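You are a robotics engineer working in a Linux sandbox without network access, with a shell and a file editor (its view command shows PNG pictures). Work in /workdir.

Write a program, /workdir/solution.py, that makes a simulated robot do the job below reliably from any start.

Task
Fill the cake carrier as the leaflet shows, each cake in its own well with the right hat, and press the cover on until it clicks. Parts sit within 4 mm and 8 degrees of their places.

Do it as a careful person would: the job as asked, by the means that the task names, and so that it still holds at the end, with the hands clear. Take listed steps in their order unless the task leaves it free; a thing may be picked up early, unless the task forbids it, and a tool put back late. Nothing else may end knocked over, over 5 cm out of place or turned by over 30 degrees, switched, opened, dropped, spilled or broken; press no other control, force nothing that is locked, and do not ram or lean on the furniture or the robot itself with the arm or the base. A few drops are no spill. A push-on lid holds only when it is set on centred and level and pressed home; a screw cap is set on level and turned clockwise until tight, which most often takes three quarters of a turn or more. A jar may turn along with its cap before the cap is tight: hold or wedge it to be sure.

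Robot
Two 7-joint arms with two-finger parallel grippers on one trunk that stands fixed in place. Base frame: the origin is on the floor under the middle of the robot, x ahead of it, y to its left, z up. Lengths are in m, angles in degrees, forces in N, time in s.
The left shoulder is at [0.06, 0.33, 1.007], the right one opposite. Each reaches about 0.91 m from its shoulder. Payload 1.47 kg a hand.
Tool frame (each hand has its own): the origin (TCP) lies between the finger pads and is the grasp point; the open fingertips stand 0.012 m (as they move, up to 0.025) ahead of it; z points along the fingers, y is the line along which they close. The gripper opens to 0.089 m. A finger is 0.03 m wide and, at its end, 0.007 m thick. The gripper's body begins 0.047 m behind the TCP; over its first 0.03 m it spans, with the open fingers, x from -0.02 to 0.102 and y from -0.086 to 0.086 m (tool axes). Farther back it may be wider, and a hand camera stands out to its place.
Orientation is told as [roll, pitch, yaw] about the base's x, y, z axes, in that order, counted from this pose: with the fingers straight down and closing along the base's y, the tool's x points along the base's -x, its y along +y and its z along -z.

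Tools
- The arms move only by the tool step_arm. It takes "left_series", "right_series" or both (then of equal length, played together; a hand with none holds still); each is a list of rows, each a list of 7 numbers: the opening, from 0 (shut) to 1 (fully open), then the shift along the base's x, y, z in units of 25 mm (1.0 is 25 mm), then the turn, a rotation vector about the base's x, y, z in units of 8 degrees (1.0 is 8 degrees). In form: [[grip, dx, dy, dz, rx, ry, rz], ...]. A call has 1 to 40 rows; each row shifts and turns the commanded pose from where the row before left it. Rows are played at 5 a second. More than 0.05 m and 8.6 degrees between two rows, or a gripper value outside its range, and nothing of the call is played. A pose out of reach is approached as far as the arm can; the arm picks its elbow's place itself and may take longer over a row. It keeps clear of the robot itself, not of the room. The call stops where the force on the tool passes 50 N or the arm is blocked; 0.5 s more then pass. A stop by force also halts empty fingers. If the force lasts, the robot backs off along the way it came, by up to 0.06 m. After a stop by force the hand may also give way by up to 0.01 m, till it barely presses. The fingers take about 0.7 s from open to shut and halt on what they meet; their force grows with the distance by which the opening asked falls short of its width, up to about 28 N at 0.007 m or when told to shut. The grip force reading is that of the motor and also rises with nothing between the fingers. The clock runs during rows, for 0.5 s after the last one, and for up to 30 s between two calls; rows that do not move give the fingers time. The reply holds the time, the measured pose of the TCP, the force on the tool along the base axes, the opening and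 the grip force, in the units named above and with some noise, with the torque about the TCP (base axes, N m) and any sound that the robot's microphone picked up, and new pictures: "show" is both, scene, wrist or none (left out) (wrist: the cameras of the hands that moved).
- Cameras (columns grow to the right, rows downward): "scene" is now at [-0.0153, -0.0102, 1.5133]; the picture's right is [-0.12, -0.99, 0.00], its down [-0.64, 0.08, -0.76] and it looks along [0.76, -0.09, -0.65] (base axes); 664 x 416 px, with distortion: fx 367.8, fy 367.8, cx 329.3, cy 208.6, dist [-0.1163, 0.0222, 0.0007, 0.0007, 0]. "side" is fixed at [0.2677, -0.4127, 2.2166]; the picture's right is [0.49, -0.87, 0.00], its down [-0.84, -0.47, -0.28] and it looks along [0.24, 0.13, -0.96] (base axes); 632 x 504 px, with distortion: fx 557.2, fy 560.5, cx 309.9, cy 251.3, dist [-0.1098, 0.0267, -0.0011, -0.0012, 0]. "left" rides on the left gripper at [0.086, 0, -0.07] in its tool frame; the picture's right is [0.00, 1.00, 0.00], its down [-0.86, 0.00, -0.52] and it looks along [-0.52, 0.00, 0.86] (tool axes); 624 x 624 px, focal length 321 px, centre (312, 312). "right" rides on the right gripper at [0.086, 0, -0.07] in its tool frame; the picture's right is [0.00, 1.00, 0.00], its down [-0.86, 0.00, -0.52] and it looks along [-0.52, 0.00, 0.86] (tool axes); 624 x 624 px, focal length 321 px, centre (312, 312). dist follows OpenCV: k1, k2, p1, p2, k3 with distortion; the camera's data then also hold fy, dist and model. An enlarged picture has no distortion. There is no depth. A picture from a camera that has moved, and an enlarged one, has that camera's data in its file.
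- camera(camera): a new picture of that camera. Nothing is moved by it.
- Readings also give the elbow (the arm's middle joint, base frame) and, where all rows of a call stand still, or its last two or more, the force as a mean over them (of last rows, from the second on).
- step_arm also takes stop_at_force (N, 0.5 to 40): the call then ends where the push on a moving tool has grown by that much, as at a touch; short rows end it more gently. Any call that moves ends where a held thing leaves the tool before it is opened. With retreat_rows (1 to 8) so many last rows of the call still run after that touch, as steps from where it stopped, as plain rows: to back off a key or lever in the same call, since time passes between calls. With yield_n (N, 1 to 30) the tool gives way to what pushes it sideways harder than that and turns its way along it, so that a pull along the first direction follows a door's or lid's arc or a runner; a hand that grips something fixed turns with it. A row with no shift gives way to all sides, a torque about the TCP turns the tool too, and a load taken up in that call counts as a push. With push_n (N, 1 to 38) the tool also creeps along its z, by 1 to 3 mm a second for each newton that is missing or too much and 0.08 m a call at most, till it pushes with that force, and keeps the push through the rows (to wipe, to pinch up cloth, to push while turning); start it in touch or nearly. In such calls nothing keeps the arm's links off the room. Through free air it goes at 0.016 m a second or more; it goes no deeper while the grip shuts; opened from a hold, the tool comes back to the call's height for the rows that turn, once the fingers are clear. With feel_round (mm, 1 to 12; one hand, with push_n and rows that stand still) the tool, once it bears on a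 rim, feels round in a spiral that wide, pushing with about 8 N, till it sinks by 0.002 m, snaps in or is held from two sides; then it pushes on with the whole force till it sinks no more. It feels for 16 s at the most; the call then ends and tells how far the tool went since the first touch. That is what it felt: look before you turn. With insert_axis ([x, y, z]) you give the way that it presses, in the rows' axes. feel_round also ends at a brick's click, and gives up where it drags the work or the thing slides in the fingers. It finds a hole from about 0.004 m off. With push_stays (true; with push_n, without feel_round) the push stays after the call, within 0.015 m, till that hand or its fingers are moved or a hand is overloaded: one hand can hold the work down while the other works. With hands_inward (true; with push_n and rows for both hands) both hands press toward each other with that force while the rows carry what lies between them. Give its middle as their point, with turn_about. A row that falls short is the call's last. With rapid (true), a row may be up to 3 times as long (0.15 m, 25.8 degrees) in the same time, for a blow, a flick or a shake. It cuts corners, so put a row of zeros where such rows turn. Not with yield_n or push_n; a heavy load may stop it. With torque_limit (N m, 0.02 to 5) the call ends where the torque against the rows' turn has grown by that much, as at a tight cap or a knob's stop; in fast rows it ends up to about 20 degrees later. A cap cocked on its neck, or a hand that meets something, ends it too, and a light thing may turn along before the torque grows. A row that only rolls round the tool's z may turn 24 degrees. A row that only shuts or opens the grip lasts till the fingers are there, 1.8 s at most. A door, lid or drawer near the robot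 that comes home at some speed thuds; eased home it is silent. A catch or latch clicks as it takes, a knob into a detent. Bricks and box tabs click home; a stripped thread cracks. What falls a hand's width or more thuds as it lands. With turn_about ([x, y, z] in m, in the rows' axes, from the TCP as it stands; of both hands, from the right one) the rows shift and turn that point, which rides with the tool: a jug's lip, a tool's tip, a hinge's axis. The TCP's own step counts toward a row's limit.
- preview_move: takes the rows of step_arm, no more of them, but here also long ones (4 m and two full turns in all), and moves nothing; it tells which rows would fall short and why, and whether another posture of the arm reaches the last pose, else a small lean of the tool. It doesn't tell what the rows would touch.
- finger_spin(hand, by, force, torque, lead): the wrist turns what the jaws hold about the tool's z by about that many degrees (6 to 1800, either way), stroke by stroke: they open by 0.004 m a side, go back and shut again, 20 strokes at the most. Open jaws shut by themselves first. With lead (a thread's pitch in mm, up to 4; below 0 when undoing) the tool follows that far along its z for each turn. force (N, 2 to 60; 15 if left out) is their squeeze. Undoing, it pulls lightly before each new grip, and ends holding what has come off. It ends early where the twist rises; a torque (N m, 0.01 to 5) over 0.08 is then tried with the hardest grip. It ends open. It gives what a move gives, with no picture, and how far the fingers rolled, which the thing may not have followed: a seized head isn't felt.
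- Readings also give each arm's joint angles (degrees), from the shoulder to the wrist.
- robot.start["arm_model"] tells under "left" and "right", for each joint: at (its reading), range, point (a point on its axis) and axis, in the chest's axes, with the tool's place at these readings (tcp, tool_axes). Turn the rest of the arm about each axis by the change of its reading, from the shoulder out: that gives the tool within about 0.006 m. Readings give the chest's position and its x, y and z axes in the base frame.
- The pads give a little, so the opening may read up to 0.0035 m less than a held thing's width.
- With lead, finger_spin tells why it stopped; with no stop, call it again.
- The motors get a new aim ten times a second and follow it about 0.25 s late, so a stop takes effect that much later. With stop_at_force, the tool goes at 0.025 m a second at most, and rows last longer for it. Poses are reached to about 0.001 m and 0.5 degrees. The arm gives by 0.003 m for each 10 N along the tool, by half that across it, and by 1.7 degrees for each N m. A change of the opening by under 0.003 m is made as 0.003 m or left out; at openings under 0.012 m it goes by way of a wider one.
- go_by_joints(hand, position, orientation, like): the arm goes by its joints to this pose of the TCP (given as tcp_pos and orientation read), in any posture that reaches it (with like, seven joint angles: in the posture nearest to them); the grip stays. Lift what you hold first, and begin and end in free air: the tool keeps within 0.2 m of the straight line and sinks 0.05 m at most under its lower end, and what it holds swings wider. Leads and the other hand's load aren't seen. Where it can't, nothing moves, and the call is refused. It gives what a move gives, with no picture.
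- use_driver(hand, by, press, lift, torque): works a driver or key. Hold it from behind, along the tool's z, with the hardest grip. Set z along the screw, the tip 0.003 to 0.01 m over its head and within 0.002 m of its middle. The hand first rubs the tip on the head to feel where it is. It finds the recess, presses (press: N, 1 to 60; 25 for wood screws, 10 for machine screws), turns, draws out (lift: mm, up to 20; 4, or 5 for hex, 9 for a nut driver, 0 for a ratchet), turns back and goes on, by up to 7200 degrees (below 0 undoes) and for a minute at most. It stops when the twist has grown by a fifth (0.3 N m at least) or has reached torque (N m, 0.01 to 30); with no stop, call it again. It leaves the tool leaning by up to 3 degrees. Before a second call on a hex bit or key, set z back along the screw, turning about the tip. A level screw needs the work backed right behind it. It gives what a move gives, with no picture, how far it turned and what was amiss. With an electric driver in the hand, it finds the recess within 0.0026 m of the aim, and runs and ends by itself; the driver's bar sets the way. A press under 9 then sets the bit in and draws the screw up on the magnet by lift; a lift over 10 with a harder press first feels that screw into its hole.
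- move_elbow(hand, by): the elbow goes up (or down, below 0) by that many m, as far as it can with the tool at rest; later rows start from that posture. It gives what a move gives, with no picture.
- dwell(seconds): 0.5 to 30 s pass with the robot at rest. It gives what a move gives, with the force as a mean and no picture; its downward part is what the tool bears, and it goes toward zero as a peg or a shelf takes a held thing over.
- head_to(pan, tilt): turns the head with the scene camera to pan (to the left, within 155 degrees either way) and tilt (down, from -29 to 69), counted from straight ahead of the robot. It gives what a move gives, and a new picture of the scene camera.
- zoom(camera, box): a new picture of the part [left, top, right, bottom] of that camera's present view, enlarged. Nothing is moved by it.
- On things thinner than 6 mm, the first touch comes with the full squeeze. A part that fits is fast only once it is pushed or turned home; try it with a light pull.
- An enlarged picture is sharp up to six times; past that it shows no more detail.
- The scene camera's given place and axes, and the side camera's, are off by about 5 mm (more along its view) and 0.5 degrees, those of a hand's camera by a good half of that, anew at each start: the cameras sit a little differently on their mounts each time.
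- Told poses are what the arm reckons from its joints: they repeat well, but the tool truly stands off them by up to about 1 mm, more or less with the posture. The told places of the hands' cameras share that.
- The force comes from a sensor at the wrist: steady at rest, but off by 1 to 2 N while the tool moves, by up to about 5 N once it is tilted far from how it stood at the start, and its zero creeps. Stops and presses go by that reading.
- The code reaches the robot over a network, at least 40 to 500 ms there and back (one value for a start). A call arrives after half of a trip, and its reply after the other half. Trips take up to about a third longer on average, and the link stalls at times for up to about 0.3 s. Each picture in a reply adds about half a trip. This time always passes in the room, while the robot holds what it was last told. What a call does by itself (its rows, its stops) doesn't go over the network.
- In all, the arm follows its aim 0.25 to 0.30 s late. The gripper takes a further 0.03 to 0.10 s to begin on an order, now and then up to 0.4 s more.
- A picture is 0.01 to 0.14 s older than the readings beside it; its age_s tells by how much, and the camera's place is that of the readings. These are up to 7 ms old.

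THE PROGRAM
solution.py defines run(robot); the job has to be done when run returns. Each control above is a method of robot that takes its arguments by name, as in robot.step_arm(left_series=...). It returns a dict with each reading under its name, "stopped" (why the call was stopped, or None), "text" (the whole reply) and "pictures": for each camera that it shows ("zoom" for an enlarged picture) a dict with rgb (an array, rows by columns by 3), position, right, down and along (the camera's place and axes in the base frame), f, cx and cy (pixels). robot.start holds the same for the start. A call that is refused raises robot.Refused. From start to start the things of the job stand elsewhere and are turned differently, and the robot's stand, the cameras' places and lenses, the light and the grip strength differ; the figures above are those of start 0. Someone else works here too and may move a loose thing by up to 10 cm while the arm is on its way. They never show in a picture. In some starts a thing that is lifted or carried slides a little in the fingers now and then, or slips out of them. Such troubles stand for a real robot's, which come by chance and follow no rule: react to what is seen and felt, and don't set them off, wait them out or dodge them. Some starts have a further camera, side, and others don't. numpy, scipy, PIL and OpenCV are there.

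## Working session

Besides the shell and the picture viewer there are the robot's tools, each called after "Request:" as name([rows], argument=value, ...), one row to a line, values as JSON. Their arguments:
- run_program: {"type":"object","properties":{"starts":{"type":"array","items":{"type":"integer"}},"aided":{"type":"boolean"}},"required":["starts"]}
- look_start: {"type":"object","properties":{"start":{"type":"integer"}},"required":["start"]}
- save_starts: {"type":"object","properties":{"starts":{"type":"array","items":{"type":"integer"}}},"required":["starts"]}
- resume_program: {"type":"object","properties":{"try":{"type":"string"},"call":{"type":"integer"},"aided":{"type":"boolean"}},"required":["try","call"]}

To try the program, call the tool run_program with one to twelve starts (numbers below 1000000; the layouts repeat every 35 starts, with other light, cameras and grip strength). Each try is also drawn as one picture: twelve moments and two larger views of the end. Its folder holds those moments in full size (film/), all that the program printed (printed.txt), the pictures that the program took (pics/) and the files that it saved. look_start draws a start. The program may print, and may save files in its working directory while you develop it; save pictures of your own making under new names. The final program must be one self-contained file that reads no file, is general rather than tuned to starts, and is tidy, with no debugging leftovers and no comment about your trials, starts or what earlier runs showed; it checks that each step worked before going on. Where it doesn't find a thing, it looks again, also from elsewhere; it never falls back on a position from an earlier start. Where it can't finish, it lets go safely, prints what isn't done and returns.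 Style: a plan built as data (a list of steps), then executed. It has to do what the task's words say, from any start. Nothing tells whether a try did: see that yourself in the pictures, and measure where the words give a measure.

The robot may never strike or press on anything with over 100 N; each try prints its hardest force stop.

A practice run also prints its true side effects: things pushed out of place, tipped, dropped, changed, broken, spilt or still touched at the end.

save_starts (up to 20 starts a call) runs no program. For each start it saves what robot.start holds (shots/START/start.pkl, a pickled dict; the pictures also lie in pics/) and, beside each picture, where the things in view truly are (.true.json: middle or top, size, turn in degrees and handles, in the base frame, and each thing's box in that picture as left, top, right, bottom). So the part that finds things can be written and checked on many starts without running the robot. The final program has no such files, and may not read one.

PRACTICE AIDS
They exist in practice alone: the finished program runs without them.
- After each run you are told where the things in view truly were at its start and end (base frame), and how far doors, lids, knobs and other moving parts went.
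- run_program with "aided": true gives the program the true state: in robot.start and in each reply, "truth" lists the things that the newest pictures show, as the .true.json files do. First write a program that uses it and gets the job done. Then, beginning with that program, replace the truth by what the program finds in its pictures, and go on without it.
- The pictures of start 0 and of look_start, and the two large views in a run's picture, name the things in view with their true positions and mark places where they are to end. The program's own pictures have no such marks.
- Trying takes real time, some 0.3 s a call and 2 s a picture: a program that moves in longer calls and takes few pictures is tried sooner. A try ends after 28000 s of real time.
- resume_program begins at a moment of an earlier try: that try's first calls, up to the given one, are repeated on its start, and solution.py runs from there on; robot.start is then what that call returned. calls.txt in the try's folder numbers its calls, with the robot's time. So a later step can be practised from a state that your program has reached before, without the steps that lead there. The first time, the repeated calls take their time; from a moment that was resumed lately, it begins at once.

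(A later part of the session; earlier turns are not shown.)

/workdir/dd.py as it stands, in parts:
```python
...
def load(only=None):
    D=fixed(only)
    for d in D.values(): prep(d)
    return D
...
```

```bash
cd /workdir && cat src/e_room.py; cat dd.py; cat t_plan.py; cat t_find.py
```

```text
# ---------------------------------------------------------------- planning grips

@dataclass(eq=False)
class Grip:
    """The tool's pose in a thing's frame, the openings that go with it and how far it may be rolled."""
    pose: np.ndarray
    width: float
    squeeze: float
    approach: float
    release: float
    roll: float
    cost: float

    def balls(self, placing):
        return np.vstack([hand_balls(self.width), hand_balls(self.release if placing else self.approach)])

    def poses(self, thing, place, placing):
        """The tool poses that have this grip on the thing at a place, from above and clear of the deck."""
        poses, balls = place.pose @ symmetries(thing.shape.turns or 36) @ self.pose, self.balls(placing)
        poses = poses[(np.abs(poses[:, 2, 1]) < np.sin(np.radians(self.roll))) & (poses[:, 2, 2] < -0.08)]
        lacking = place.deck + 0.0005 - (apply(poses, balls[:, :3])[..., 2] - balls[:, 3]).min(1)
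        poses[:, 2, 3] += np.maximum(lacking, 0)
        return poses[lacking < place.sink + 0.0003]


def grips(height, jaws, leans, slides=(0.0,), depths=(0.006,), yaw=0, skew=0, cost=0.0, flip=False):
    """Grips on a point of the thing's axis that lies slide off the pads' middle and depth behind their tips.

    leans maps each lean to its cost; later slides and depths cost more than earlier ones.
    With flip, each also comes with the camera on the other side.
    """
    return [Grip(shift(z=height) @ turn(X, skew) @ tool(yaw, lean) @ shift(-slide, 0, depth - tip_ahead(jaws[0]))
                 @ turn(Z, half_turn), *jaws, cost + extra + 0.12 * i + 0.2 * j)
            for lean, extra in leans.items() for i, slide in enumerate(slides) for j, depth in enumerate(depths)
            for half_turn in (0, 180)[:1 + flip]]


# The width held; the openings to squeeze, to approach and to let go; the greatest roll.
TAB_ENDS = (0.06, 0, 0.08, 0.075, 5)
TAB_FACES = (0.013, 0, 0.04, 0.03, 5)
HANDLE = (0.016, 0, 0.046, 0.04, 35)
CAKE = (0.046, 0.0445, 0.066, 0.06, 13)
BAND = (0.024, 0.018, 0.038, 0.036, 25)
CONE = (0.015, 0.008, 0.028, 0.026, 35)
PICK = (0.003, 0, 0.012, 0.012, 45)
GRIPS = {
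    "insert": grips(0.034, TAB_ENDS, {10: 0, 25: 0, 35: 0.05, 45: 0.2}, yaw=90)
    + grips(0.034, TAB_FACES, {0: 0, 20: 0, 35: 0.05, 45: 0.2}),
    "cover": grips(0.136, HANDLE, {0: 0, 15: 0.1, 30: 0.4, 45: 1.2})
    + [grip for skew in (-25, 25) for grip in grips(0.136, HANDLE, {0: 0, 30: 0.2}, skew=skew, cost=3)],
    "cake": grips(0.029, CAKE, {10: 0, 25: 0, 35: 0.1, 45: 0.3, 70: 1}, (-0.002, -0.007), (0.006, 0.004)),
    "hat": grips(0.0045, BAND, {66: 0, 72: 0, 78: 0.05, 84: 0.3}, (-0.005, -0.008, -0.011), (0.004, 0.002))
    + grips(0.0065, BAND, {60: 0.2, 72: 0}, (-0.012,), (0.004,), cost=0.3)
    + grips(0.0045, BAND, {92: 0, 105: 0, 120: 0.1, 135: 0.3}, (0.0, 0.008), (0.005, 0.0025), flip=True)
    + grips(0.0045, BAND, {92: 0, 105: 0}, (-0.01,), (0.003,), cost=0.3, flip=True)
    + grips(0.023, CONE, {60: 0, 90: 0, 110: 0}, (-0.013,), (0.004,), cost=2, flip=True)
    + grips(-0.009, PICK, {92: 0, 105: 0, 120: 0.1, 135: 0.2}, (0.009,), (0.003,), cost=2, flip=True),
}


@dataclass
class Reach:
    """A hand at a thing: the tool's pose, and the arm's posture when it hovers above that."""
    hand: Hand
    grip: Grip
    pose: np.ndarray
    posture: np.ndarray
    cost: float


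@dataclass
class Place:
    """Where a thing is or is to go: the fingers stay above the deck and may let it sink the last bit."""
    pose: np.ndarray
    deck: float = TABLE_Z
    sink: float = 0.0
    host: Thing = None
    rise: float = 0.08


class Room:
    """The table with the things on it, and the ways to take hold of them."""

    def __init__(self, table, hands):
        self.table, self.hands = table, hands
        self.things, self.views = [], []

    def boxes(self, hand, height=0.0):
        """The furniture and the robot's other parts, with all up to a height above the table barred."""
        other = next(one for one in self.hands if one is not hand)
        points, radii = other.balls(other.home[None], hand_balls(FULL_WIDTH))
        boxes = [(self.table @ shift(0.375, 0, -0.1), (0.375, 0.6, 0.1 + height), 0),
                 (self.table @ shift(0, 1.11, 0), (2, 0.5, 2), 0),
                 (shift(-0.3, 0, 0.6), (0.46, 0.5, 0.16), 0), (shift(-0.15, 0, 1), (0, 0, 0.6), 0.05)]
        boxes += [(shift(*point), (0, 0, 0), radius + 0.01) for point, radius in zip(points[0], radii)]
        if not self.things:
            boxes += [(self.table @ shift(0.375, 0, 0), (0.375, 0.6, 0.15), 0),
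                      (self.table @ shift(0.62, 0.15, 0), (0.22, 0.4, 0.35), 0)]
        return boxes

    def others(self, *skip):
        return [part for thing in self.things if thing not in skip for part in thing.boxes()]

    def reach(self, hand, thing, grip, place, placing):
        """The best way for a hand to have this grip on the thing at a place."""
        poses, balls = grip.poses(thing, place, placing), grip.balls(placing)
        poses = poses[norm(apply(poses, [-Arm.HAND * Z])[:, 0] - hand.shoulder) < 0.72]
        best = Reach(hand, grip, None, None, np.inf)
        if not len(poses):
            return best
        others = self.others(thing, place.host)
        near, points = Solids(others), apply(poses, balls[:, :3])
        gaps = np.min([near.gap(points + Z * lift, balls[:, 3]) for lift in (0, 0.012, 0.03, 0.055)], 0)
        outward = unit((poses[:, :3, 3] - hand.shoulder) * (1, 1, 0))
        costs = 2 * np.exp(-np.abs(gaps) / 0.003) + 3 * poses[:, 2, 1] ** 2 + grip.cost
        order = np.argsort(costs - (poses[:, :3, 2] * outward).sum(1) - 0.2 * (poses[:, :3, 0] * outward).sum(1))
        solids, tried = Solids(self.boxes(hand) + others), 0
        for k in order[gaps[order] > 0.0012][:8]:
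            low, strain = hand.posture(poses[k], balls, solids, bare=True)
            if low is not None:
                high, more = hand.posture(shift(z=place.rise) @ poses[k], balls, solids, low, 1.0, bare=True)
                cost = costs[k] + (strain + more) / 2
                if cost < best.cost:
                    best = Reach(hand, grip, poses[k], high, cost)
                tried += high is not None
            if tried == 2:
                break
        return best

    def reaches(self, thing, place, placing, choices=None):
        """All that is feasible of the hands and grips, cheapest first."""
        choices = choices or itertools.product(self.hands, GRIPS[thing.kind])
        found = [self.reach(hand, thing, grip, place, placing) for hand, grip in choices]
        return sorted((one for one in found if one.cost < np.inf), key=lambda one: one.cost)

    def spots(self, thing, towards):
        """Free places on the bare table, those with room round them and near a point first."""
        rest, balls = thing.shape.rests[0][0], thing.balls()
        rest = rest if thing.kind == "hat" else np.eye(4)
        centres = apply(self.table, grid(np.arange(0.07, 0.5, 0.04), np.arange(-0.52, 0.5, 0.04), 0))
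        yaws = {"cake": [0], "hat": np.arange(0, 360, 30)}.get(thing.kind, np.arange(0, 180, 30))
        poses = np.array([planar(x, y, yaw) @ rest for x, y, _ in centres for yaw in yaws])
        points = apply(poses, balls[:, :3])
        gaps = Solids(self.others(thing)).gap(points, balls[:, 3])
        on_table = np.abs(apply(inverse(self.table), points.reshape(-1, 3)) - (0.375, 0, 0)) < (0.34, 0.56, 1)
        fine = (gaps > 0.015) & on_table.reshape(len(poses), -1).all(1)
        order = np.argsort(norm(poses[:, :2, 3] - towards[:2]) - 6 * gaps)
        return [Place(poses[k], sink=0.008 if thing.kind == "hat" else 0.002) for k in order[fine[order]] if self.bare(thing, poses[k])]

    def bare(self, thing, pose):
        """Whether the last survey showed the table's wood there, or the thing itself."""
        points = (ring(0.035, 0, 8) + pose[:3, 3]) * (1, 1, 0) + Z * TABLE_Z
        pixels = [view.project(points)[None] for view in self.views]
        wood = [sample(view.colour("wood"), at) * sample(view.open, at) for view, at in zip(self.views, pixels)]
        return not wood or np.max(wood, 0).min() > 0.5

    def transfer(self, thing, goal):
        """How to pick a thing up and where to put it: (cost, reach, place), at the goal or at a spot on the way."""
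        picks = self.reaches(thing, Place(thing.pose), False)
        if not picks:
            return np.inf, None, None
        finals = self.reaches(thing, goal, True) if goal else []
        options = [(pick.cost + final.cost, pick, goal) for pick in picks for final in finals
                   if (pick.hand, pick.grip) == (final.hand, final.grip)]
        direct = min(options, key=lambda option: option[0], default=(np.inf, None, None))
        if direct[0] < 5 or (goal and not finals):
            return direct
        options, spots = [direct], self.spots(thing, (goal.pose if goal else thing.pose)[:3, 3])
        for k, spot in enumerate(spots[:1000]):
            if not k:
                picks = varied(pick for pick in picks if len(pick.grip.poses(thing, spot, True)))
                finals = varied(final for final in finals if len(final.grip.poses(thing, Place(spot.pose), False)))
            onward = min((final.cost + self.reach(final.hand, thing, final.grip, Place(spot.pose), False).cost
                          for final in finals), default=np.inf if goal else 0)
            if onward < 7 and picks:
                cost, pick = min(((pick.cost + self.reach(pick.hand, thing, pick.grip, spot, True).cost, pick)
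                                  for pick in picks), key=lambda option: option[0])
                if cost < np.inf:
                    options.append((2 + onward + cost / 2, pick, spot))
            if len(options) > 6:
                break
        return min(options, key=lambda option: option[0])


def varied(reaches):
    """The cheapest of each hand and turn of the grip among reaches sorted by cost."""
    kinds = {}
    for one in reaches:
        kinds.setdefault((one.hand, *np.round(one.grip.pose[:3, :3], 2).ravel()), one)
    return list(kinds.values())[:8]
import pickle,glob,time,sys,os
import numpy as np, cv2
np.set_printoptions(precision=4,suppress=True,linewidth=170)
for _f in sorted(glob.glob('/workdir/src/*.py')): exec(compile(open(_f).read(),_f,'exec'))
exec(open('/workdir/dl.py').read().replace('    import __main__ as M\n','').replace('M.View','View2').replace('M.',''))
def pads(w,P=(0.0072,0.015,0.0015,0)):
    th,xw,ch,dz=P; tip=tip_ahead(w)+dz; h=w/2
    side=np.array([(-xw,h,tip-.034),(-xw,h,tip-ch),(-xw+ch,h,tip),(xw-ch,h,tip),(xw,h+.002,tip-.0004),(xw,h+th,tip-.0004),(xw,h+th,tip-.016)])
    return [Edge('dark',side*(1,s,1)) for s in(1,-1)]
_V=View
def View2(pic,g,c=np.eye(4)):
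    v=_V(pic,g); v.pose=c@v.pose; return v
def cal(d,hand,tags=('insert','base','hat','cover','cake','s0','s1','s2','s3')):
    vs=[]
    for sh in d['shots']:
        if sh['hand']==hand and sh['tag'] in tags: vs.append(View2(sh['pic'],wood_gains(sh['pic']),inverse(sh['pose']))); w=sh['width']
    return fit(vs,pads(w),np.eye(4),(.004,.004,.004,.3,.3,.3),reaches=(.01,.006,.003,.0015,.001))[0]
def prep(d,bias=(-.00125,0,.00205)):
    C={h:cal(d,h)@shift(*bias) for h in('left','right')}
    G={h:np.mean([wood_gains(sh['pic']) for sh in d['shots'] if sh['hand']==h and sh['tag'][0]=='s'],0) for h in C}
    for sh in d['shots']:
        T=sh['pose']; v=sh['v']=View2(sh['pic'],G[sh['hand']],T@inverse(C[sh['hand']])@inverse(T))
        w=sh['width']/2; tip=tip_ahead(2*w)
        for s in(1,-1):
            v.hide(apply(T,grid((-.017,.017),(s*(w-.001),s*(w+.014)),(tip+.001,tip-.05))))
            v.hide(apply(T,np.vstack([grid((-.017,.022),(s*(w+.001),s*(w+.03)),tip-.037),grid((-.017,.022),(s*.012,s*.1),-.058)])))
        v.hide(apply(T,grid((-.03,.027),(-.1,.1),(-.046,-.06))))
def load(only=None):
    D=fixed(only)
    for d in D.values(): prep(d)
    return D
def tpose(t): return planar(*t['centre'][:2],t['yaw'],t['centre'][2]-t['size'][2]/2)
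def views(d,*tags): return [x['v'] for x in d['shots'] if x['tag'] in tags]
def truths(d,name): return [t for t in d['truth'] if name in t['name']]
def over(v,P,rad,items,size=380,gain=1.0):
    """items: (edges,pose,col)"""
    P=np.array(P,float); im=np.ascontiguousarray(np.clip(crop(v,v.rgb*gain,P,rad,size),0,255).astype(np.uint8))
    u=v.project(P); k=rad*v.focal[0]/norm(P-v.eye)
    for E,p,col in items:
        for e in E:
            pts,_=e.trace(v,p)
            if len(pts):
                for x in (v.project(apply(p,pts))-u)*size/2/k+size/2: cv2.circle(im,(int(x[0]),int(x[1])),0,col,-1)
    return im
SURVEYS=[0,1,2,3,5,6,7,8,9,11,12,13,14,18]
def each(L=SURVEYS):
    for s in L: yield s,load((s,))[s]
from dd import *
import json
TB=pickle.load(open('tables.pkl','rb'))
F={**pickle.load(open('/tmp/F0.pkl','rb')),**pickle.load(open('/tmp/F1.pkl','rb'))}
class R: pass
def build(s):
    r=R(); r.start=pickle.load(open(f'shots/{s}/start.pkl','rb')); H=[Hand(r,n) for n in('left','right')]; room=Room(TB[s],H); yaw=heading(TB[s][:,0])
    for h,y,lean in zip(H,(.38,-.42),(0,12)):
        S=Solids(room.boxes(h)); h.home=min((h.posture(camera_pose(np.maximum(apply(TB[s],[[.15,y,.47]])[0],(.42,-9,0)),yaw+d,lean),hand_balls(FULL_WIDTH),S) for d in(0,12,-12)),key=lambda x:x[1])[0]
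    room.things=[Thing(*x) for x in F[s]]
    for t in room.things:
        if t.kind=='hat':
            t.pose=squared(t.pose)
            a=apply(t.pose,HAT_BAND)[:,2].min()-TABLE_Z
            if abs(a)<.008: t.pose=shift(z=-a)@t.pose
    return room
def desc(p): return f"{p.hand.name[0]}{tilt(p.grip.pose@FINGERS_DOWN):.0f}"+{.015:'C',.003:'P'}.get(p.grip.width,'')
if __name__=='__main__':
  for s in SURVEYS[int(sys.argv[1])::2]:
    room=build(s); one=lambda k:[t for t in room.things if t.kind==k]
    if not one('cover'): continue
    base=one('base')[0]; B=base.pose; out=[]; t0=time.time()
    def do(cands,goal):
        for _ in range(3):
            if not cands: out.append('none'); return
            (c,pick,place),th=min(((room.transfer(t,goal),t) for t in cands),key=lambda x:x[0][0])
            if pick is None: out.append(f'FAIL {th} {th.pose[:3,3].round(3)} picks={len(room.reaches(th,Place(th.pose),False))} finals={len(room.reaches(th,goal,True))}'); th.pose=goal.pose; break
            out.append(f"{desc(pick)}:{c:.1f}"+('' if place is goal else '>')); th.pose=place.pose
            if place is goal: break
        done.append(th); return th
    done=[]
    ins=do(one('insert'),Place(B@shift(z=FLOOR),TABLE_Z+.022,host=base)); out.append('|')
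    rec=[('lemon','blue'),('chocolate','pink'),('red velvet','green'),('red velvet','green'),('chocolate','pink'),('lemon','blue')]
    W=apply(B,WELLS); C={}
    for i in np.argsort(-norm(W-room.hands[0].shoulder)):
        C[i]=do([t for t in one('cake') if t.colour==rec[i][0] and t not in done],Place(shift(*W[i])@shift(z=FLOOR),TABLE_Z+.0225,.0,ins))
    out.append('|')
    for i in np.argsort(-norm(W-room.hands[1].shoulder)):
        do([t for t in one('hat') if t.colour==rec[i][1] and t not in done],Place(shift(*W[i])@shift(z=FLOOR+CAKE_TOP),TABLE_Z+.0505,.008,C[i]))
    out.append('|')
    do(one('cover'),Place(B@shift(z=FLOOR),host=base,rise=.115))
    print(s,' '.join(out).split('|',2)[2] if 'FAIL' not in ' '.join(out).rsplit('|',2)[0] else out,f'{time.time()-t0:.0f}s',flush=True)
from refine import *
TB=pickle.load(open('tables.pkl','rb'))
F={}
for s,d in each(SURVEYS[int(sys.argv[1])::2]):
    vs=views(d,'s0','s1','s2','s3'); c=apply(TB[s],[[.3,0,0]])[0]; L=[]
    out=[];t0=time.time()
    for kind,cols,u in(('cake',FLAVOURS,.023),('hat',HAT_COLOURS,.016)):
      for col in cols:
        T=find(vs,kind,col,c,(.4,.66),2); L+=T
        if len(T)<2: out.append(f'MISSING {col}')
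        for th in T:
            m=apply(th.pose,[[0,0,u]])[0]; q=th.measure(vs,th.pose,.002)[1]
            t=min(truths(d,col+' '),key=lambda t:norm(t['centre']-m)); e=norm(t['centre']-m)*1000
            if e>4 or abs(tilt(th.pose)-t['tilt'])>6 or q<.6: out.append(f"{col} q{q:.2f} e{e:.0f} t{tilt(th.pose):.0f}/{t['tilt']}")
    for k in('base','insert','cover','block','leaflet'):
        T=find(vs,k,'',c,(.4,.66)); L+=T
        if not T: out.append('MISSING '+k)
    print(s,'; '.join(out),f'{time.time()-t0:.0f}s')
    F[s]=[(t.kind,t.colour,t.pose) for t in L]
pickle.dump(F,open(f'/tmp/F{sys.argv[1]}.pkl','wb'))
```

```bash
cd /workdir && cat solution.py | tail -120; cat t_table.py; cat tab.py; python tab.py 4
```

```text
class Hand(Arm):
    """One arm with its gripper and its camera, as it is driven."""

    def __init__(self, robot, name):
        super().__init__(robot.start, name)
        self.robot, self.reply = robot, robot.start
        self.aim, self.opening = self.pose, FULL_WIDTH
        self.mount = np.eye(4)

    def read(self, what):
        return np.array(self.reply[f"{self.name}_{what}"], float)

    @property
    def pose(self):
        axes = Rotation.from_euler("xyz", self.read("orientation"), degrees=True).as_matrix()
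        return frame(axes, self.read("tcp_pos")) @ FINGERS_DOWN

    @property
    def joints(self):
        return np.radians(self.read("joint angles"))

    def go(self, q, splits=4):
        """Go to a posture by the joints, in halves where the way is bent or is refused."""
        pose, half_way = self.tool_pose(q), (self.joints + q) / 2
        sag = self.tool_pose(half_way)[:3, 3] - (pose[:3, 3] + self.pose[:3, 3]) / 2
        if not splits or (norm(sag) < 0.08 and sag[2] > -0.03):
            angles = Rotation.from_matrix((pose @ FINGERS_DOWN)[:3, :3]).as_euler("xyz", degrees=True)
            try:
                self.reply = self.robot.go_by_joints(hand=self.name, position=pose[:3, 3].tolist(),
                                                     orientation=angles.tolist(), like=np.degrees(q).tolist())
            except self.robot.Refused as why:
                if not splits:
                    raise Trouble(f"the {self.name} arm refused a move: {why}")
            else:
                self.aim = self.pose if self.reply["stopped"] else pose
                if self.reply["stopped"]:
                    raise Trouble(f"the {self.name} arm stopped: {self.reply['stopped']}")
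                return
        self.go(half_way, splits - 1)
        self.go(q, splits - 1)

    def line(self, pose, stride=0.02, rest=0, **options):
        """Move straight to a pose; tells whether the hand got there without a stop."""
        way = pose[:3, 3] - self.aim[:3, 3]
        twist = Rotation.from_matrix(pose[:3, :3] @ self.aim[:3, :3].T).as_rotvec(degrees=True)
        count = int(np.clip(np.ceil(max(norm(way) / stride, norm(twist) / 5)), 1, 40 - rest))
        grip = float(np.clip(self.opening / FULL_WIDTH, 0, 1))
        rows = [[grip, *(way / count / 0.025).tolist(), *(twist / count / 8).tolist()]] * count
        self.reply = self.robot.step_arm(**{f"{self.name}_series": rows + [[grip] + [0.0] * 6] * rest}, **options)
        self.aim = self.pose if self.reply["stopped"] else pose
        return not self.reply["stopped"]

    def grip(self, opening):
        if opening != self.opening:
            self.opening = opening
            self.line(self.aim, rest=2)

    def view(self, picture):
        view = View(picture)
        return view

    def look(self):
        return self.view(self.robot.camera(camera=self.name)["pictures"][self.name])

    def camera_pose(self, place, yaw, lean):
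        """The tool pose that has the camera at a place, looking lean degrees off straight down towards yaw."""
        return shift(*place) @ tool(yaw, CAMERA_LEAN + lean) @ shift(*-CAMERA_AT)
import pickle
def run(robot):
    H={n:Hand(robot,n) for n in('left','right')}
    def edge(m): return np.vstack([grid(m,np.linspace(-.58,.58,30),0),grid(np.linspace(.02,.45,15),(-.6+m,.6-m),0)])
    P=[('wood',1,np.vstack([edge(.005),edge(.02)])),('wood',-1,np.vstack([edge(-.005),edge(-.02)]))]
    b,y,xy=sweep([View(robot.start['pictures']['scene'])],P,(0.4,-0.05),(0.25,0.3),0.004,np.arange(-15,15.1,0.5))
    i=np.unravel_index(b.argmax(),b.shape); T=planar(*xy[i],y[i]); yaw=y[i]
    truth={}
    def solids(h,top=0.9):
        o=H['left' if h.name=='right' else 'right']; p,r=o.balls(o.joints[None],hand_balls(o.opening))
        return Solids([(T@shift(.375,0,0),(.375,.6,top-.74),0),(T@shift(0,1.115,0),(2,.5,2),0),(T@shift(.62,.15,0),(.22,.4,.36),0),
          (shift(-.3,0,.6),(.46,.5,.16),0),(shift(-.15,0,1),(0,0,.6),.05)]+[(shift(*a),(0,0,0),c+.02) for a,c in zip(p[0],r)])
    shots=[]
    def goto(h,poses,top=.9):
        S=solids(h,top); tb=hand_balls(h.opening)
        c=[x for x in (h.posture(p,tb,S,h.joints) for p in poses) if x]
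        if not c: print('unreachable'); return False
        q=min(c,key=lambda x:x[1])[0]
        try: way=h.route(h.joints,q,tb,S)
        except Trouble as e: print(e); return False
        for w in way: h.go(w)
        
        if np.abs(h.joints-q).max()>0.15 or len(way)>2: print(h.name,len(way),np.degrees(q).round(),np.degrees(h.joints-q).round(1),h.reply['time_s'])
        return True
    def shot(h,tag,at=None,rad=None):
        if at is None: r=robot.camera(camera=h.name); pic=r['pictures'][h.name]
        else:
            v=View(shots[-1]['pic']); u=v.project(np.array(at)); k=rad*v.focal[0]/norm(np.array(at)-v.pose[:3,3])
            r=robot.zoom(camera=h.name,box=[float(np.clip(x,0,624)) for x in (*(u-k),*(u+k))]); pic=r['pictures']['zoom']
        for t in r.get('truth',[]): truth[t['name'],tuple(t['centre'])]=t
        shots.append(dict(tag=tag,hand=h.name,pic=pic,pose=h.pose,width=float(h.read('width'))))
    def station(h,y,lean=0,x=0.15,z=0.47): return [h.camera_pose(np.maximum(apply(T,[[x,y,z]])[0],(0.42,-9,0)),yaw+d,lean) for d in (0,12,-12)]
    L,R=H['left'],H['right']
    if goto(R,station(R,-.42,12)): shot(R,'s0')
    if goto(L,station(L,.38)): shot(L,'s1')
    if goto(L,station(L,.1,15)): shot(L,'s2'); shot(L,'leaf',apply(T,[[.53,.04,.08]])[0],.17)
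    goto(L,station(L,.38,0,0.1))
    if goto(R,station(R,-.17,-5)): shot(R,'s3')
    def close(h,name,d,rad,k=0):
        c=[t for t in truth.values() if name in t['name']]
        if len(c)<=k: return
        p=np.array(c[k]['centre']); az=heading(p-h.shoulder)
        for lean in (0,15,30):
            poses=[h.camera_pose(p+apply(turn(Z,a)@turn(Y,-lean-8),[[0,0,d]])[0],a,lean) for a in (az,az+25,az-25)]
            if goto(h,poses,.885 if h is R else .8):
                shot(h,name); 
                if rad: shot(h,name+' zoom',p,rad)
                return
    close(R,'base',.3,0); close(R,'hat',.29,.06); close(R,'hat',.29,.06,3); close(R,'cover',.3,0)
    goto(R,station(R,-.4,0,0.1))
    close(L,'insert',.26,0); close(L,'cake',.22,.06)
    pickle.dump(dict(shots=shots,truth=list(truth.values()),table=T),open('shots.pkl','wb'))
import pickle,time,sys
exec(open('src/a_geom.py').read()+open('src/b_view.py').read())
def edge(m): return np.vstack([grid(m,np.linspace(-.58,.58,30),0),grid(np.linspace(.02,.45,15),(-.6+m,.6-m),0)])
P=[('wood',1,np.vstack([edge(.005),edge(.02)])),('wood',-1,np.vstack([edge(-.005),edge(-.02)]))]
ims=[];T={}
for s in range(20):
    d=pickle.load(open(f'shots/{s}/start.pkl','rb')); v=View(d['pictures']['scene']); t=time.time()
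    b,y,xy=sweep([v],P,(0.4,-0.05),(0.25,0.3),0.004,np.arange(-15,15.1,0.5))
    i=np.unravel_index(b.argmax(),b.shape); pose=planar(*xy[i],y[i]); T[s]=pose
    wall=(inverse(pose)@[0.06,0.33,0,1])[1]
    print(s,b[i].round(2),xy[i].round(3),y[i],'shoulder to edge',round(0.6-wall,3),round(time.time()-t,2))
    im=d['pictures']['scene']['rgb'].copy(); cv2.polylines(im,[v.project(apply(pose,[[0,-.6,0],[0,.6,0],[.75,.6,0],[.75,-.6,0]])).astype(np.int32)],True,(255,0,0),1); ims.append(cv2.resize(im,None,fx=.6,fy=.6,interpolation=cv2.INTER_AREA))
cv2.imwrite('/tmp/m.png',np.vstack([np.hstack(ims[i:i+4]) for i in range(0,20,4)])[:,:,::-1])
pickle.dump(T,open('tables.pkl','wb'))
import json,glob,pickle,sys
def things(s):
    T={}
    for f in sorted(glob.glob(f'shots/{s}/pics/*.true.json')):
        for t in json.load(open(f))['things']:
            T[(t['name'],tuple(t['centre']))]=t
    return [T[k] for k in sorted(T)]
if __name__=='__main__':
  for s in map(int,sys.argv[1:]):
    d=pickle.load(open(f'shots/{s}/start.pkl','rb'))
    print('== start',s,list(d['pictures']),d['left_tcp_pos'],d['right_tcp_pos'],d['chest position'],d['head pan, tilt'])
    for t in things(s):
        print('  ',t['name'],t['centre'],t['size'],t['yaw'],t['tilt'],{k:v for k,v in t.items() if k not in('name','centre','size','yaw','tilt','box','foot_top_z')} or '')
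== start 4 ['scene', 'right', 'left', 'side'] [0.4865, 0.2312, 0.998] [0.3676, -0.1352, 1.0844] [-0.0, -0.0, 1.007] [0.7, 50.1]
   blue hat pick [0.486, -0.362, 0.75] [0.025, 0.025, 0.064] 134.0 103 
   blue hat pick [0.486, -0.261, 0.75] [0.025, 0.025, 0.064] 105.0 103 
   chocolate bite cake [0.607, 0.205, 0.767] [0.051, 0.051, 0.046] -90.0 0 
   chocolate bite cake [0.618, 0.392, 0.767] [0.051, 0.051, 0.046] 1.0 0 
   clear carrier cover [0.784, -0.353, 0.811] [0.246, 0.174, 0.142] 160.0 0 
   green hat pick [0.49, -0.028, 0.751] [0.025, 0.025, 0.064] 1.0 104 
   green hat pick [0.497, -0.16, 0.75] [0.025, 0.025, 0.064] -2.0 103 
   lemon bite cake [0.526, 0.294, 0.767] [0.051, 0.051, 0.046] -90.0 0 
   lemon bite cake [0.628, 0.291, 0.767] [0.051, 0.051, 0.046] -17.0 0 
   pink hat pick [0.472, -0.107, 0.75] [0.025, 0.025, 0.064] -11.0 103 
   pink hat pick [0.765, 0.072, 0.75] [0.025, 0.025, 0.064] -90.0 103 
   red velvet bite cake [0.483, 0.375, 0.766] [0.051, 0.051, 0.046] -114.0 8 
   red velvet bite cake [0.513, 0.162, 0.767] [0.051, 0.051, 0.046] -154.0 0 
   small baking sheet [0.567, 0.293, 0.742] [0.27, 0.145, 0.004] -90.0 0 
   teal carrier base [0.659, -0.071, 0.751] [0.252, 0.18, 0.022] 177.0 0 
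   white six well insert [0.774, 0.298, 0.761] [0.228, 0.156, 0.042] -84.0 0 
```

View /workdir/start0/pics/000_scene.png

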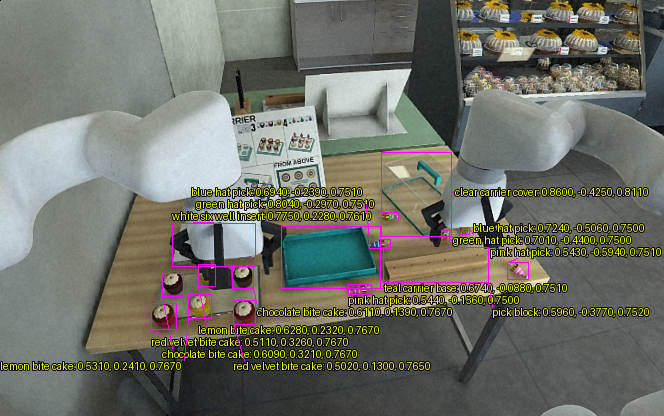

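```bash
cd /workdir && cat > a.py <<'E'
from dd import *
d=pickle.load(open('runs/017_start0/shots.pkl','rb'))
for sh in d['shots']:
    if sh['tag'] in('hat','hat zoom'):
        p=sh['pic']; print(sh['tag'],{k:(np.array(v).round(4).tolist() if k!='rgb' else v.shape) for k,v in p.items()})
print(d['truth'][0])
E
python a.py; cat dl.py; ls runs/017_start0 runs/015*; tail -20 runs/015*/printed.txt; tail -12 runs/015*/calls.txt | cut -c1-300
```

```text
hat {'position': [0.6842, -0.4944, 1.0367], 'right': [-0.2572, -0.9663, 0.0012], 'down': [-0.9663, 0.2572, 0.0006], 'along': [-0.0008, -0.001, -1.0], 'f': 320.9, 'cx': 312.0, 'cy': 312.0, 'age_s': 0.119, 'rgb': (624, 624, 3)}
hat zoom {'position': [0.6843, -0.4943, 1.0367], 'right': [-0.2576, -0.9662, 0.0015], 'down': [-0.9662, 0.2576, 0.0004], 'along': [-0.0007, -0.0014, -1.0], 'f': 1505.4, 'cx': 308.7, 'cy': 530.4, 'age_s': 0.112, 'rgb': (624, 624, 3)}
hat {'position': [0.5068, -0.5731, 1.0382], 'right': [-0.4787, -0.878, 0.0025], 'down': [-0.878, 0.4787, 0.0007], 'along': [-0.0018, -0.0019, -1.0], 'f': 320.9, 'cx': 312.0, 'cy': 312.0, 'age_s': 0.107, 'rgb': (624, 624, 3)}
hat zoom {'position': [0.507, -0.573, 1.0382], 'right': [-0.4782, -0.8782, 0.0027], 'down': [-0.8782, 0.4782, 0.001], 'along': [-0.0021, -0.0019, -1.0], 'f': 1508.8, 'cx': 310.4, 'cy': 532.8, 'age_s': 0.11, 'rgb': (624, 624, 3)}
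{'name': 'teal carrier base', 'centre': [0.674, -0.088, 0.751], 'size': [0.252, 0.18, 0.022], 'yaw': 93.0, 'tilt': 0, 'foot_top_z': [0.74, 0.762]}
import pickle,glob,time,sys,os
import numpy as np, cv2
np.set_printoptions(precision=4,suppress=True,linewidth=170)
def data(only=None):
    D={}
    for f in glob.glob('/workdir/runs/01[678]_start*/shots.pkl'):
        s=int(f.split('start')[1].split('/')[0])
        if only is None or s in only: D[s]=pickle.load(open(f,'rb'))
    return dict(sorted(D.items()))
def src(*names): return ''.join(open(f'/workdir/src/{n}.py').read() for n in names)
def sheet(ims,cols,out='/tmp/m.png',scale=1):
    ims=[cv2.resize(np.clip(i,0,255).astype(np.uint8),None,fx=scale,fy=scale,interpolation=cv2.INTER_AREA if scale<1 else cv2.INTER_CUBIC) for i in ims]
    H=max(i.shape[0] for i in ims);W=max(i.shape[1] for i in ims)
    m=np.zeros((H*-(-len(ims)//cols),W*cols,3),np.uint8)
    for k,i in enumerate(ims): m[k//cols*H:k//cols*H+i.shape[0],k%cols*W:k%cols*W+i.shape[1]]=i if i.ndim==3 else i[...,None]
    cv2.imwrite(out,m[:,:,::-1])
def draw(v,edges,pose,im=None,col=(255,0,255),match=None):
    import __main__ as M
    im=np.ascontiguousarray(np.clip(v.rgb,0,255).astype(np.uint8)) if im is None else im
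    for e in edges:
        p,o=e.trace(v,pose)
        if len(p):
            for u in v.project(M.apply(pose,p)):
                if 0<=u[0]<im.shape[1] and 0<=u[1]<im.shape[0]: im[int(u[1]),int(u[0])]=col
    return im
def crop(v,im,P,rad,size=300):
    u=v.project(np.array(P,float)); k=rad*v.focal[0]/np.linalg.norm(P-v.eye)
    A=np.array([[size/2/k,0,size/2-(u[0]-.5)*size/2/k],[0,size/2/k,size/2-(u[1]-.5)*size/2/k]])
    return cv2.warpAffine(im,A,(size,size),flags=cv2.INTER_NEAREST if k<size/4 else cv2.INTER_AREA)
def fixed(only=None):
    import __main__ as M
    Mt={}
    for h in('left','right'):
        L=[]
        for s in range(20):
            d=pickle.load(open(f'/workdir/shots/{s}/start.pkl','rb'))
            P=M.frame(M.Rotation.from_euler('xyz',d[h+'_orientation'],degrees=True).as_matrix(),d[h+'_tcp_pos'])@M.FINGERS_DOWN
            L.append(M.View(d['pictures'][h],1,M.inverse(P)).pose)
        Mt[h]=np.mean(L,0)
    D=data(only)
    for d in D.values():
        for sh in d['shots']: sh['pose']=M.View(sh['pic'],1).pose@M.inverse(Mt[sh['hand']])
    return D
runs/015_start4:
calls.txt
film
film.png
pics
printed.txt
solution.py

runs/017_start0:
calls.txt
film
film.png
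pics
printed.txt
shots.pkl
solution.py
26 98.0 right [0.6498, -0.0681, 0.8958] [-0.3, 31.3, 176.8] F [-7.6, -4.6, 27.0] w 0.016 28.0 q [23.3, 23.5, 2.6, 108.0, -37.9, 25.1, 59.9] err [ 1.8  1.4 11.6] 
25 []  [0.0033 0.0022 0.0002]
   T clear carrier cover [0.662, -0.069, 0.816] 177.0 0
   T teal carrier base [0.662, -0.069, 0.751] 177.0 0
29 101.0 right [0.6516, -0.0671, 0.8947] [-0.5, 31.5, 176.7] F [-10.6, -6.3, 38.6] w 0.016 27.8 q [23.5, 23.9, 2.3, 107.6, -38.1, 24.8, 60.2] err [ 1.8  1.  10.9] 
35 ['heard: snap']  [ 0.0051  0.0032 -0.0009]
   T clear carrier cover [0.664, -0.068, 0.815] 177.0 0
   T teal carrier base [0.664, -0.068, 0.751] 177.0 0
STOPPED stopped in row 7 (right hand): the force on the tool changed by as much as was asked; the commanded pose now lies on the row's line, as far along as the tool got
33 103.8 right [0.6518, -0.0671, 0.8948] [-0.2, 30.3, 176.9] F [-1.7, -1.0, 1.3] w 0.016 28.1 q [22.7, 24.0, 3.4, 107.0, -36.3, 26.3, 58.2] err [  0.2   0.  -11.9] 
["stopped in row 7 (right hand): the force on the tool changed by as much as was asked; the commanded pose now lies on the row's line, as far along as the tool got"]
   T clear carrier cover [0.665, -0.068, 0.815] 177.0 0
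   T teal carrier base [0.665, -0.068, 0.751] 177.0 0
STOPPED stopped in row 5 (right hand): the force on the tool changed by as much as was asked; the commanded pose now lies on the row's line, as far along as the tool got
36 105.9 right [0.6527, -0.0672, 0.8946] [-0.2, 30.3, 176.9] F [-0.1, -0.2, 0.5] w 0.016 27.7 q [22.7, 24.1, 3.4, 106.8, -36.2, 26.3, 58.1] err [ 0.9 -0.1 13.8] 
["stopped in row 5 (right hand): the force on the tool changed by as much as was asked; the commanded pose now lies on the row's line, as far along as the tool got"]
37 107.6 right [0.6527, -0.0672, 0.8946] [-0.2, 30.3, 176.9] F [-0.3, -0.4, 0.6] w 0.0503 0.2 q [22.7, 24.1, 3.4, 106.8, -36.2, 26.3, 58.1]  
38 108.9 right [0.6457, -0.071, 0.9958] [0.0, 29.7, 177.1] F [0.1, -0.5, 0.1] w 0.0503 0.0 q [20.3, 15.4, 7.7, 102.5, -26.7, 38.9, 47.7] err [-0.8 -0.7  0.2] 
   T clear carrier cover [0.665, -0.067, 0.815] 177.0 0
   T teal carrier base [0.665, -0.067, 0.751] 177.0 0
72 101.0 s step_arm
73 101.1 s camera
74 101.3 s camera
75 101.6 s camera
76 103.8 s step_arm
77 104.0 s camera
78 104.2 s camera
79 105.9 s step_arm
80 107.6 s step_arm
81 108.9 s step_arm
82 109.1 s camera
83 109.3 s camera
```

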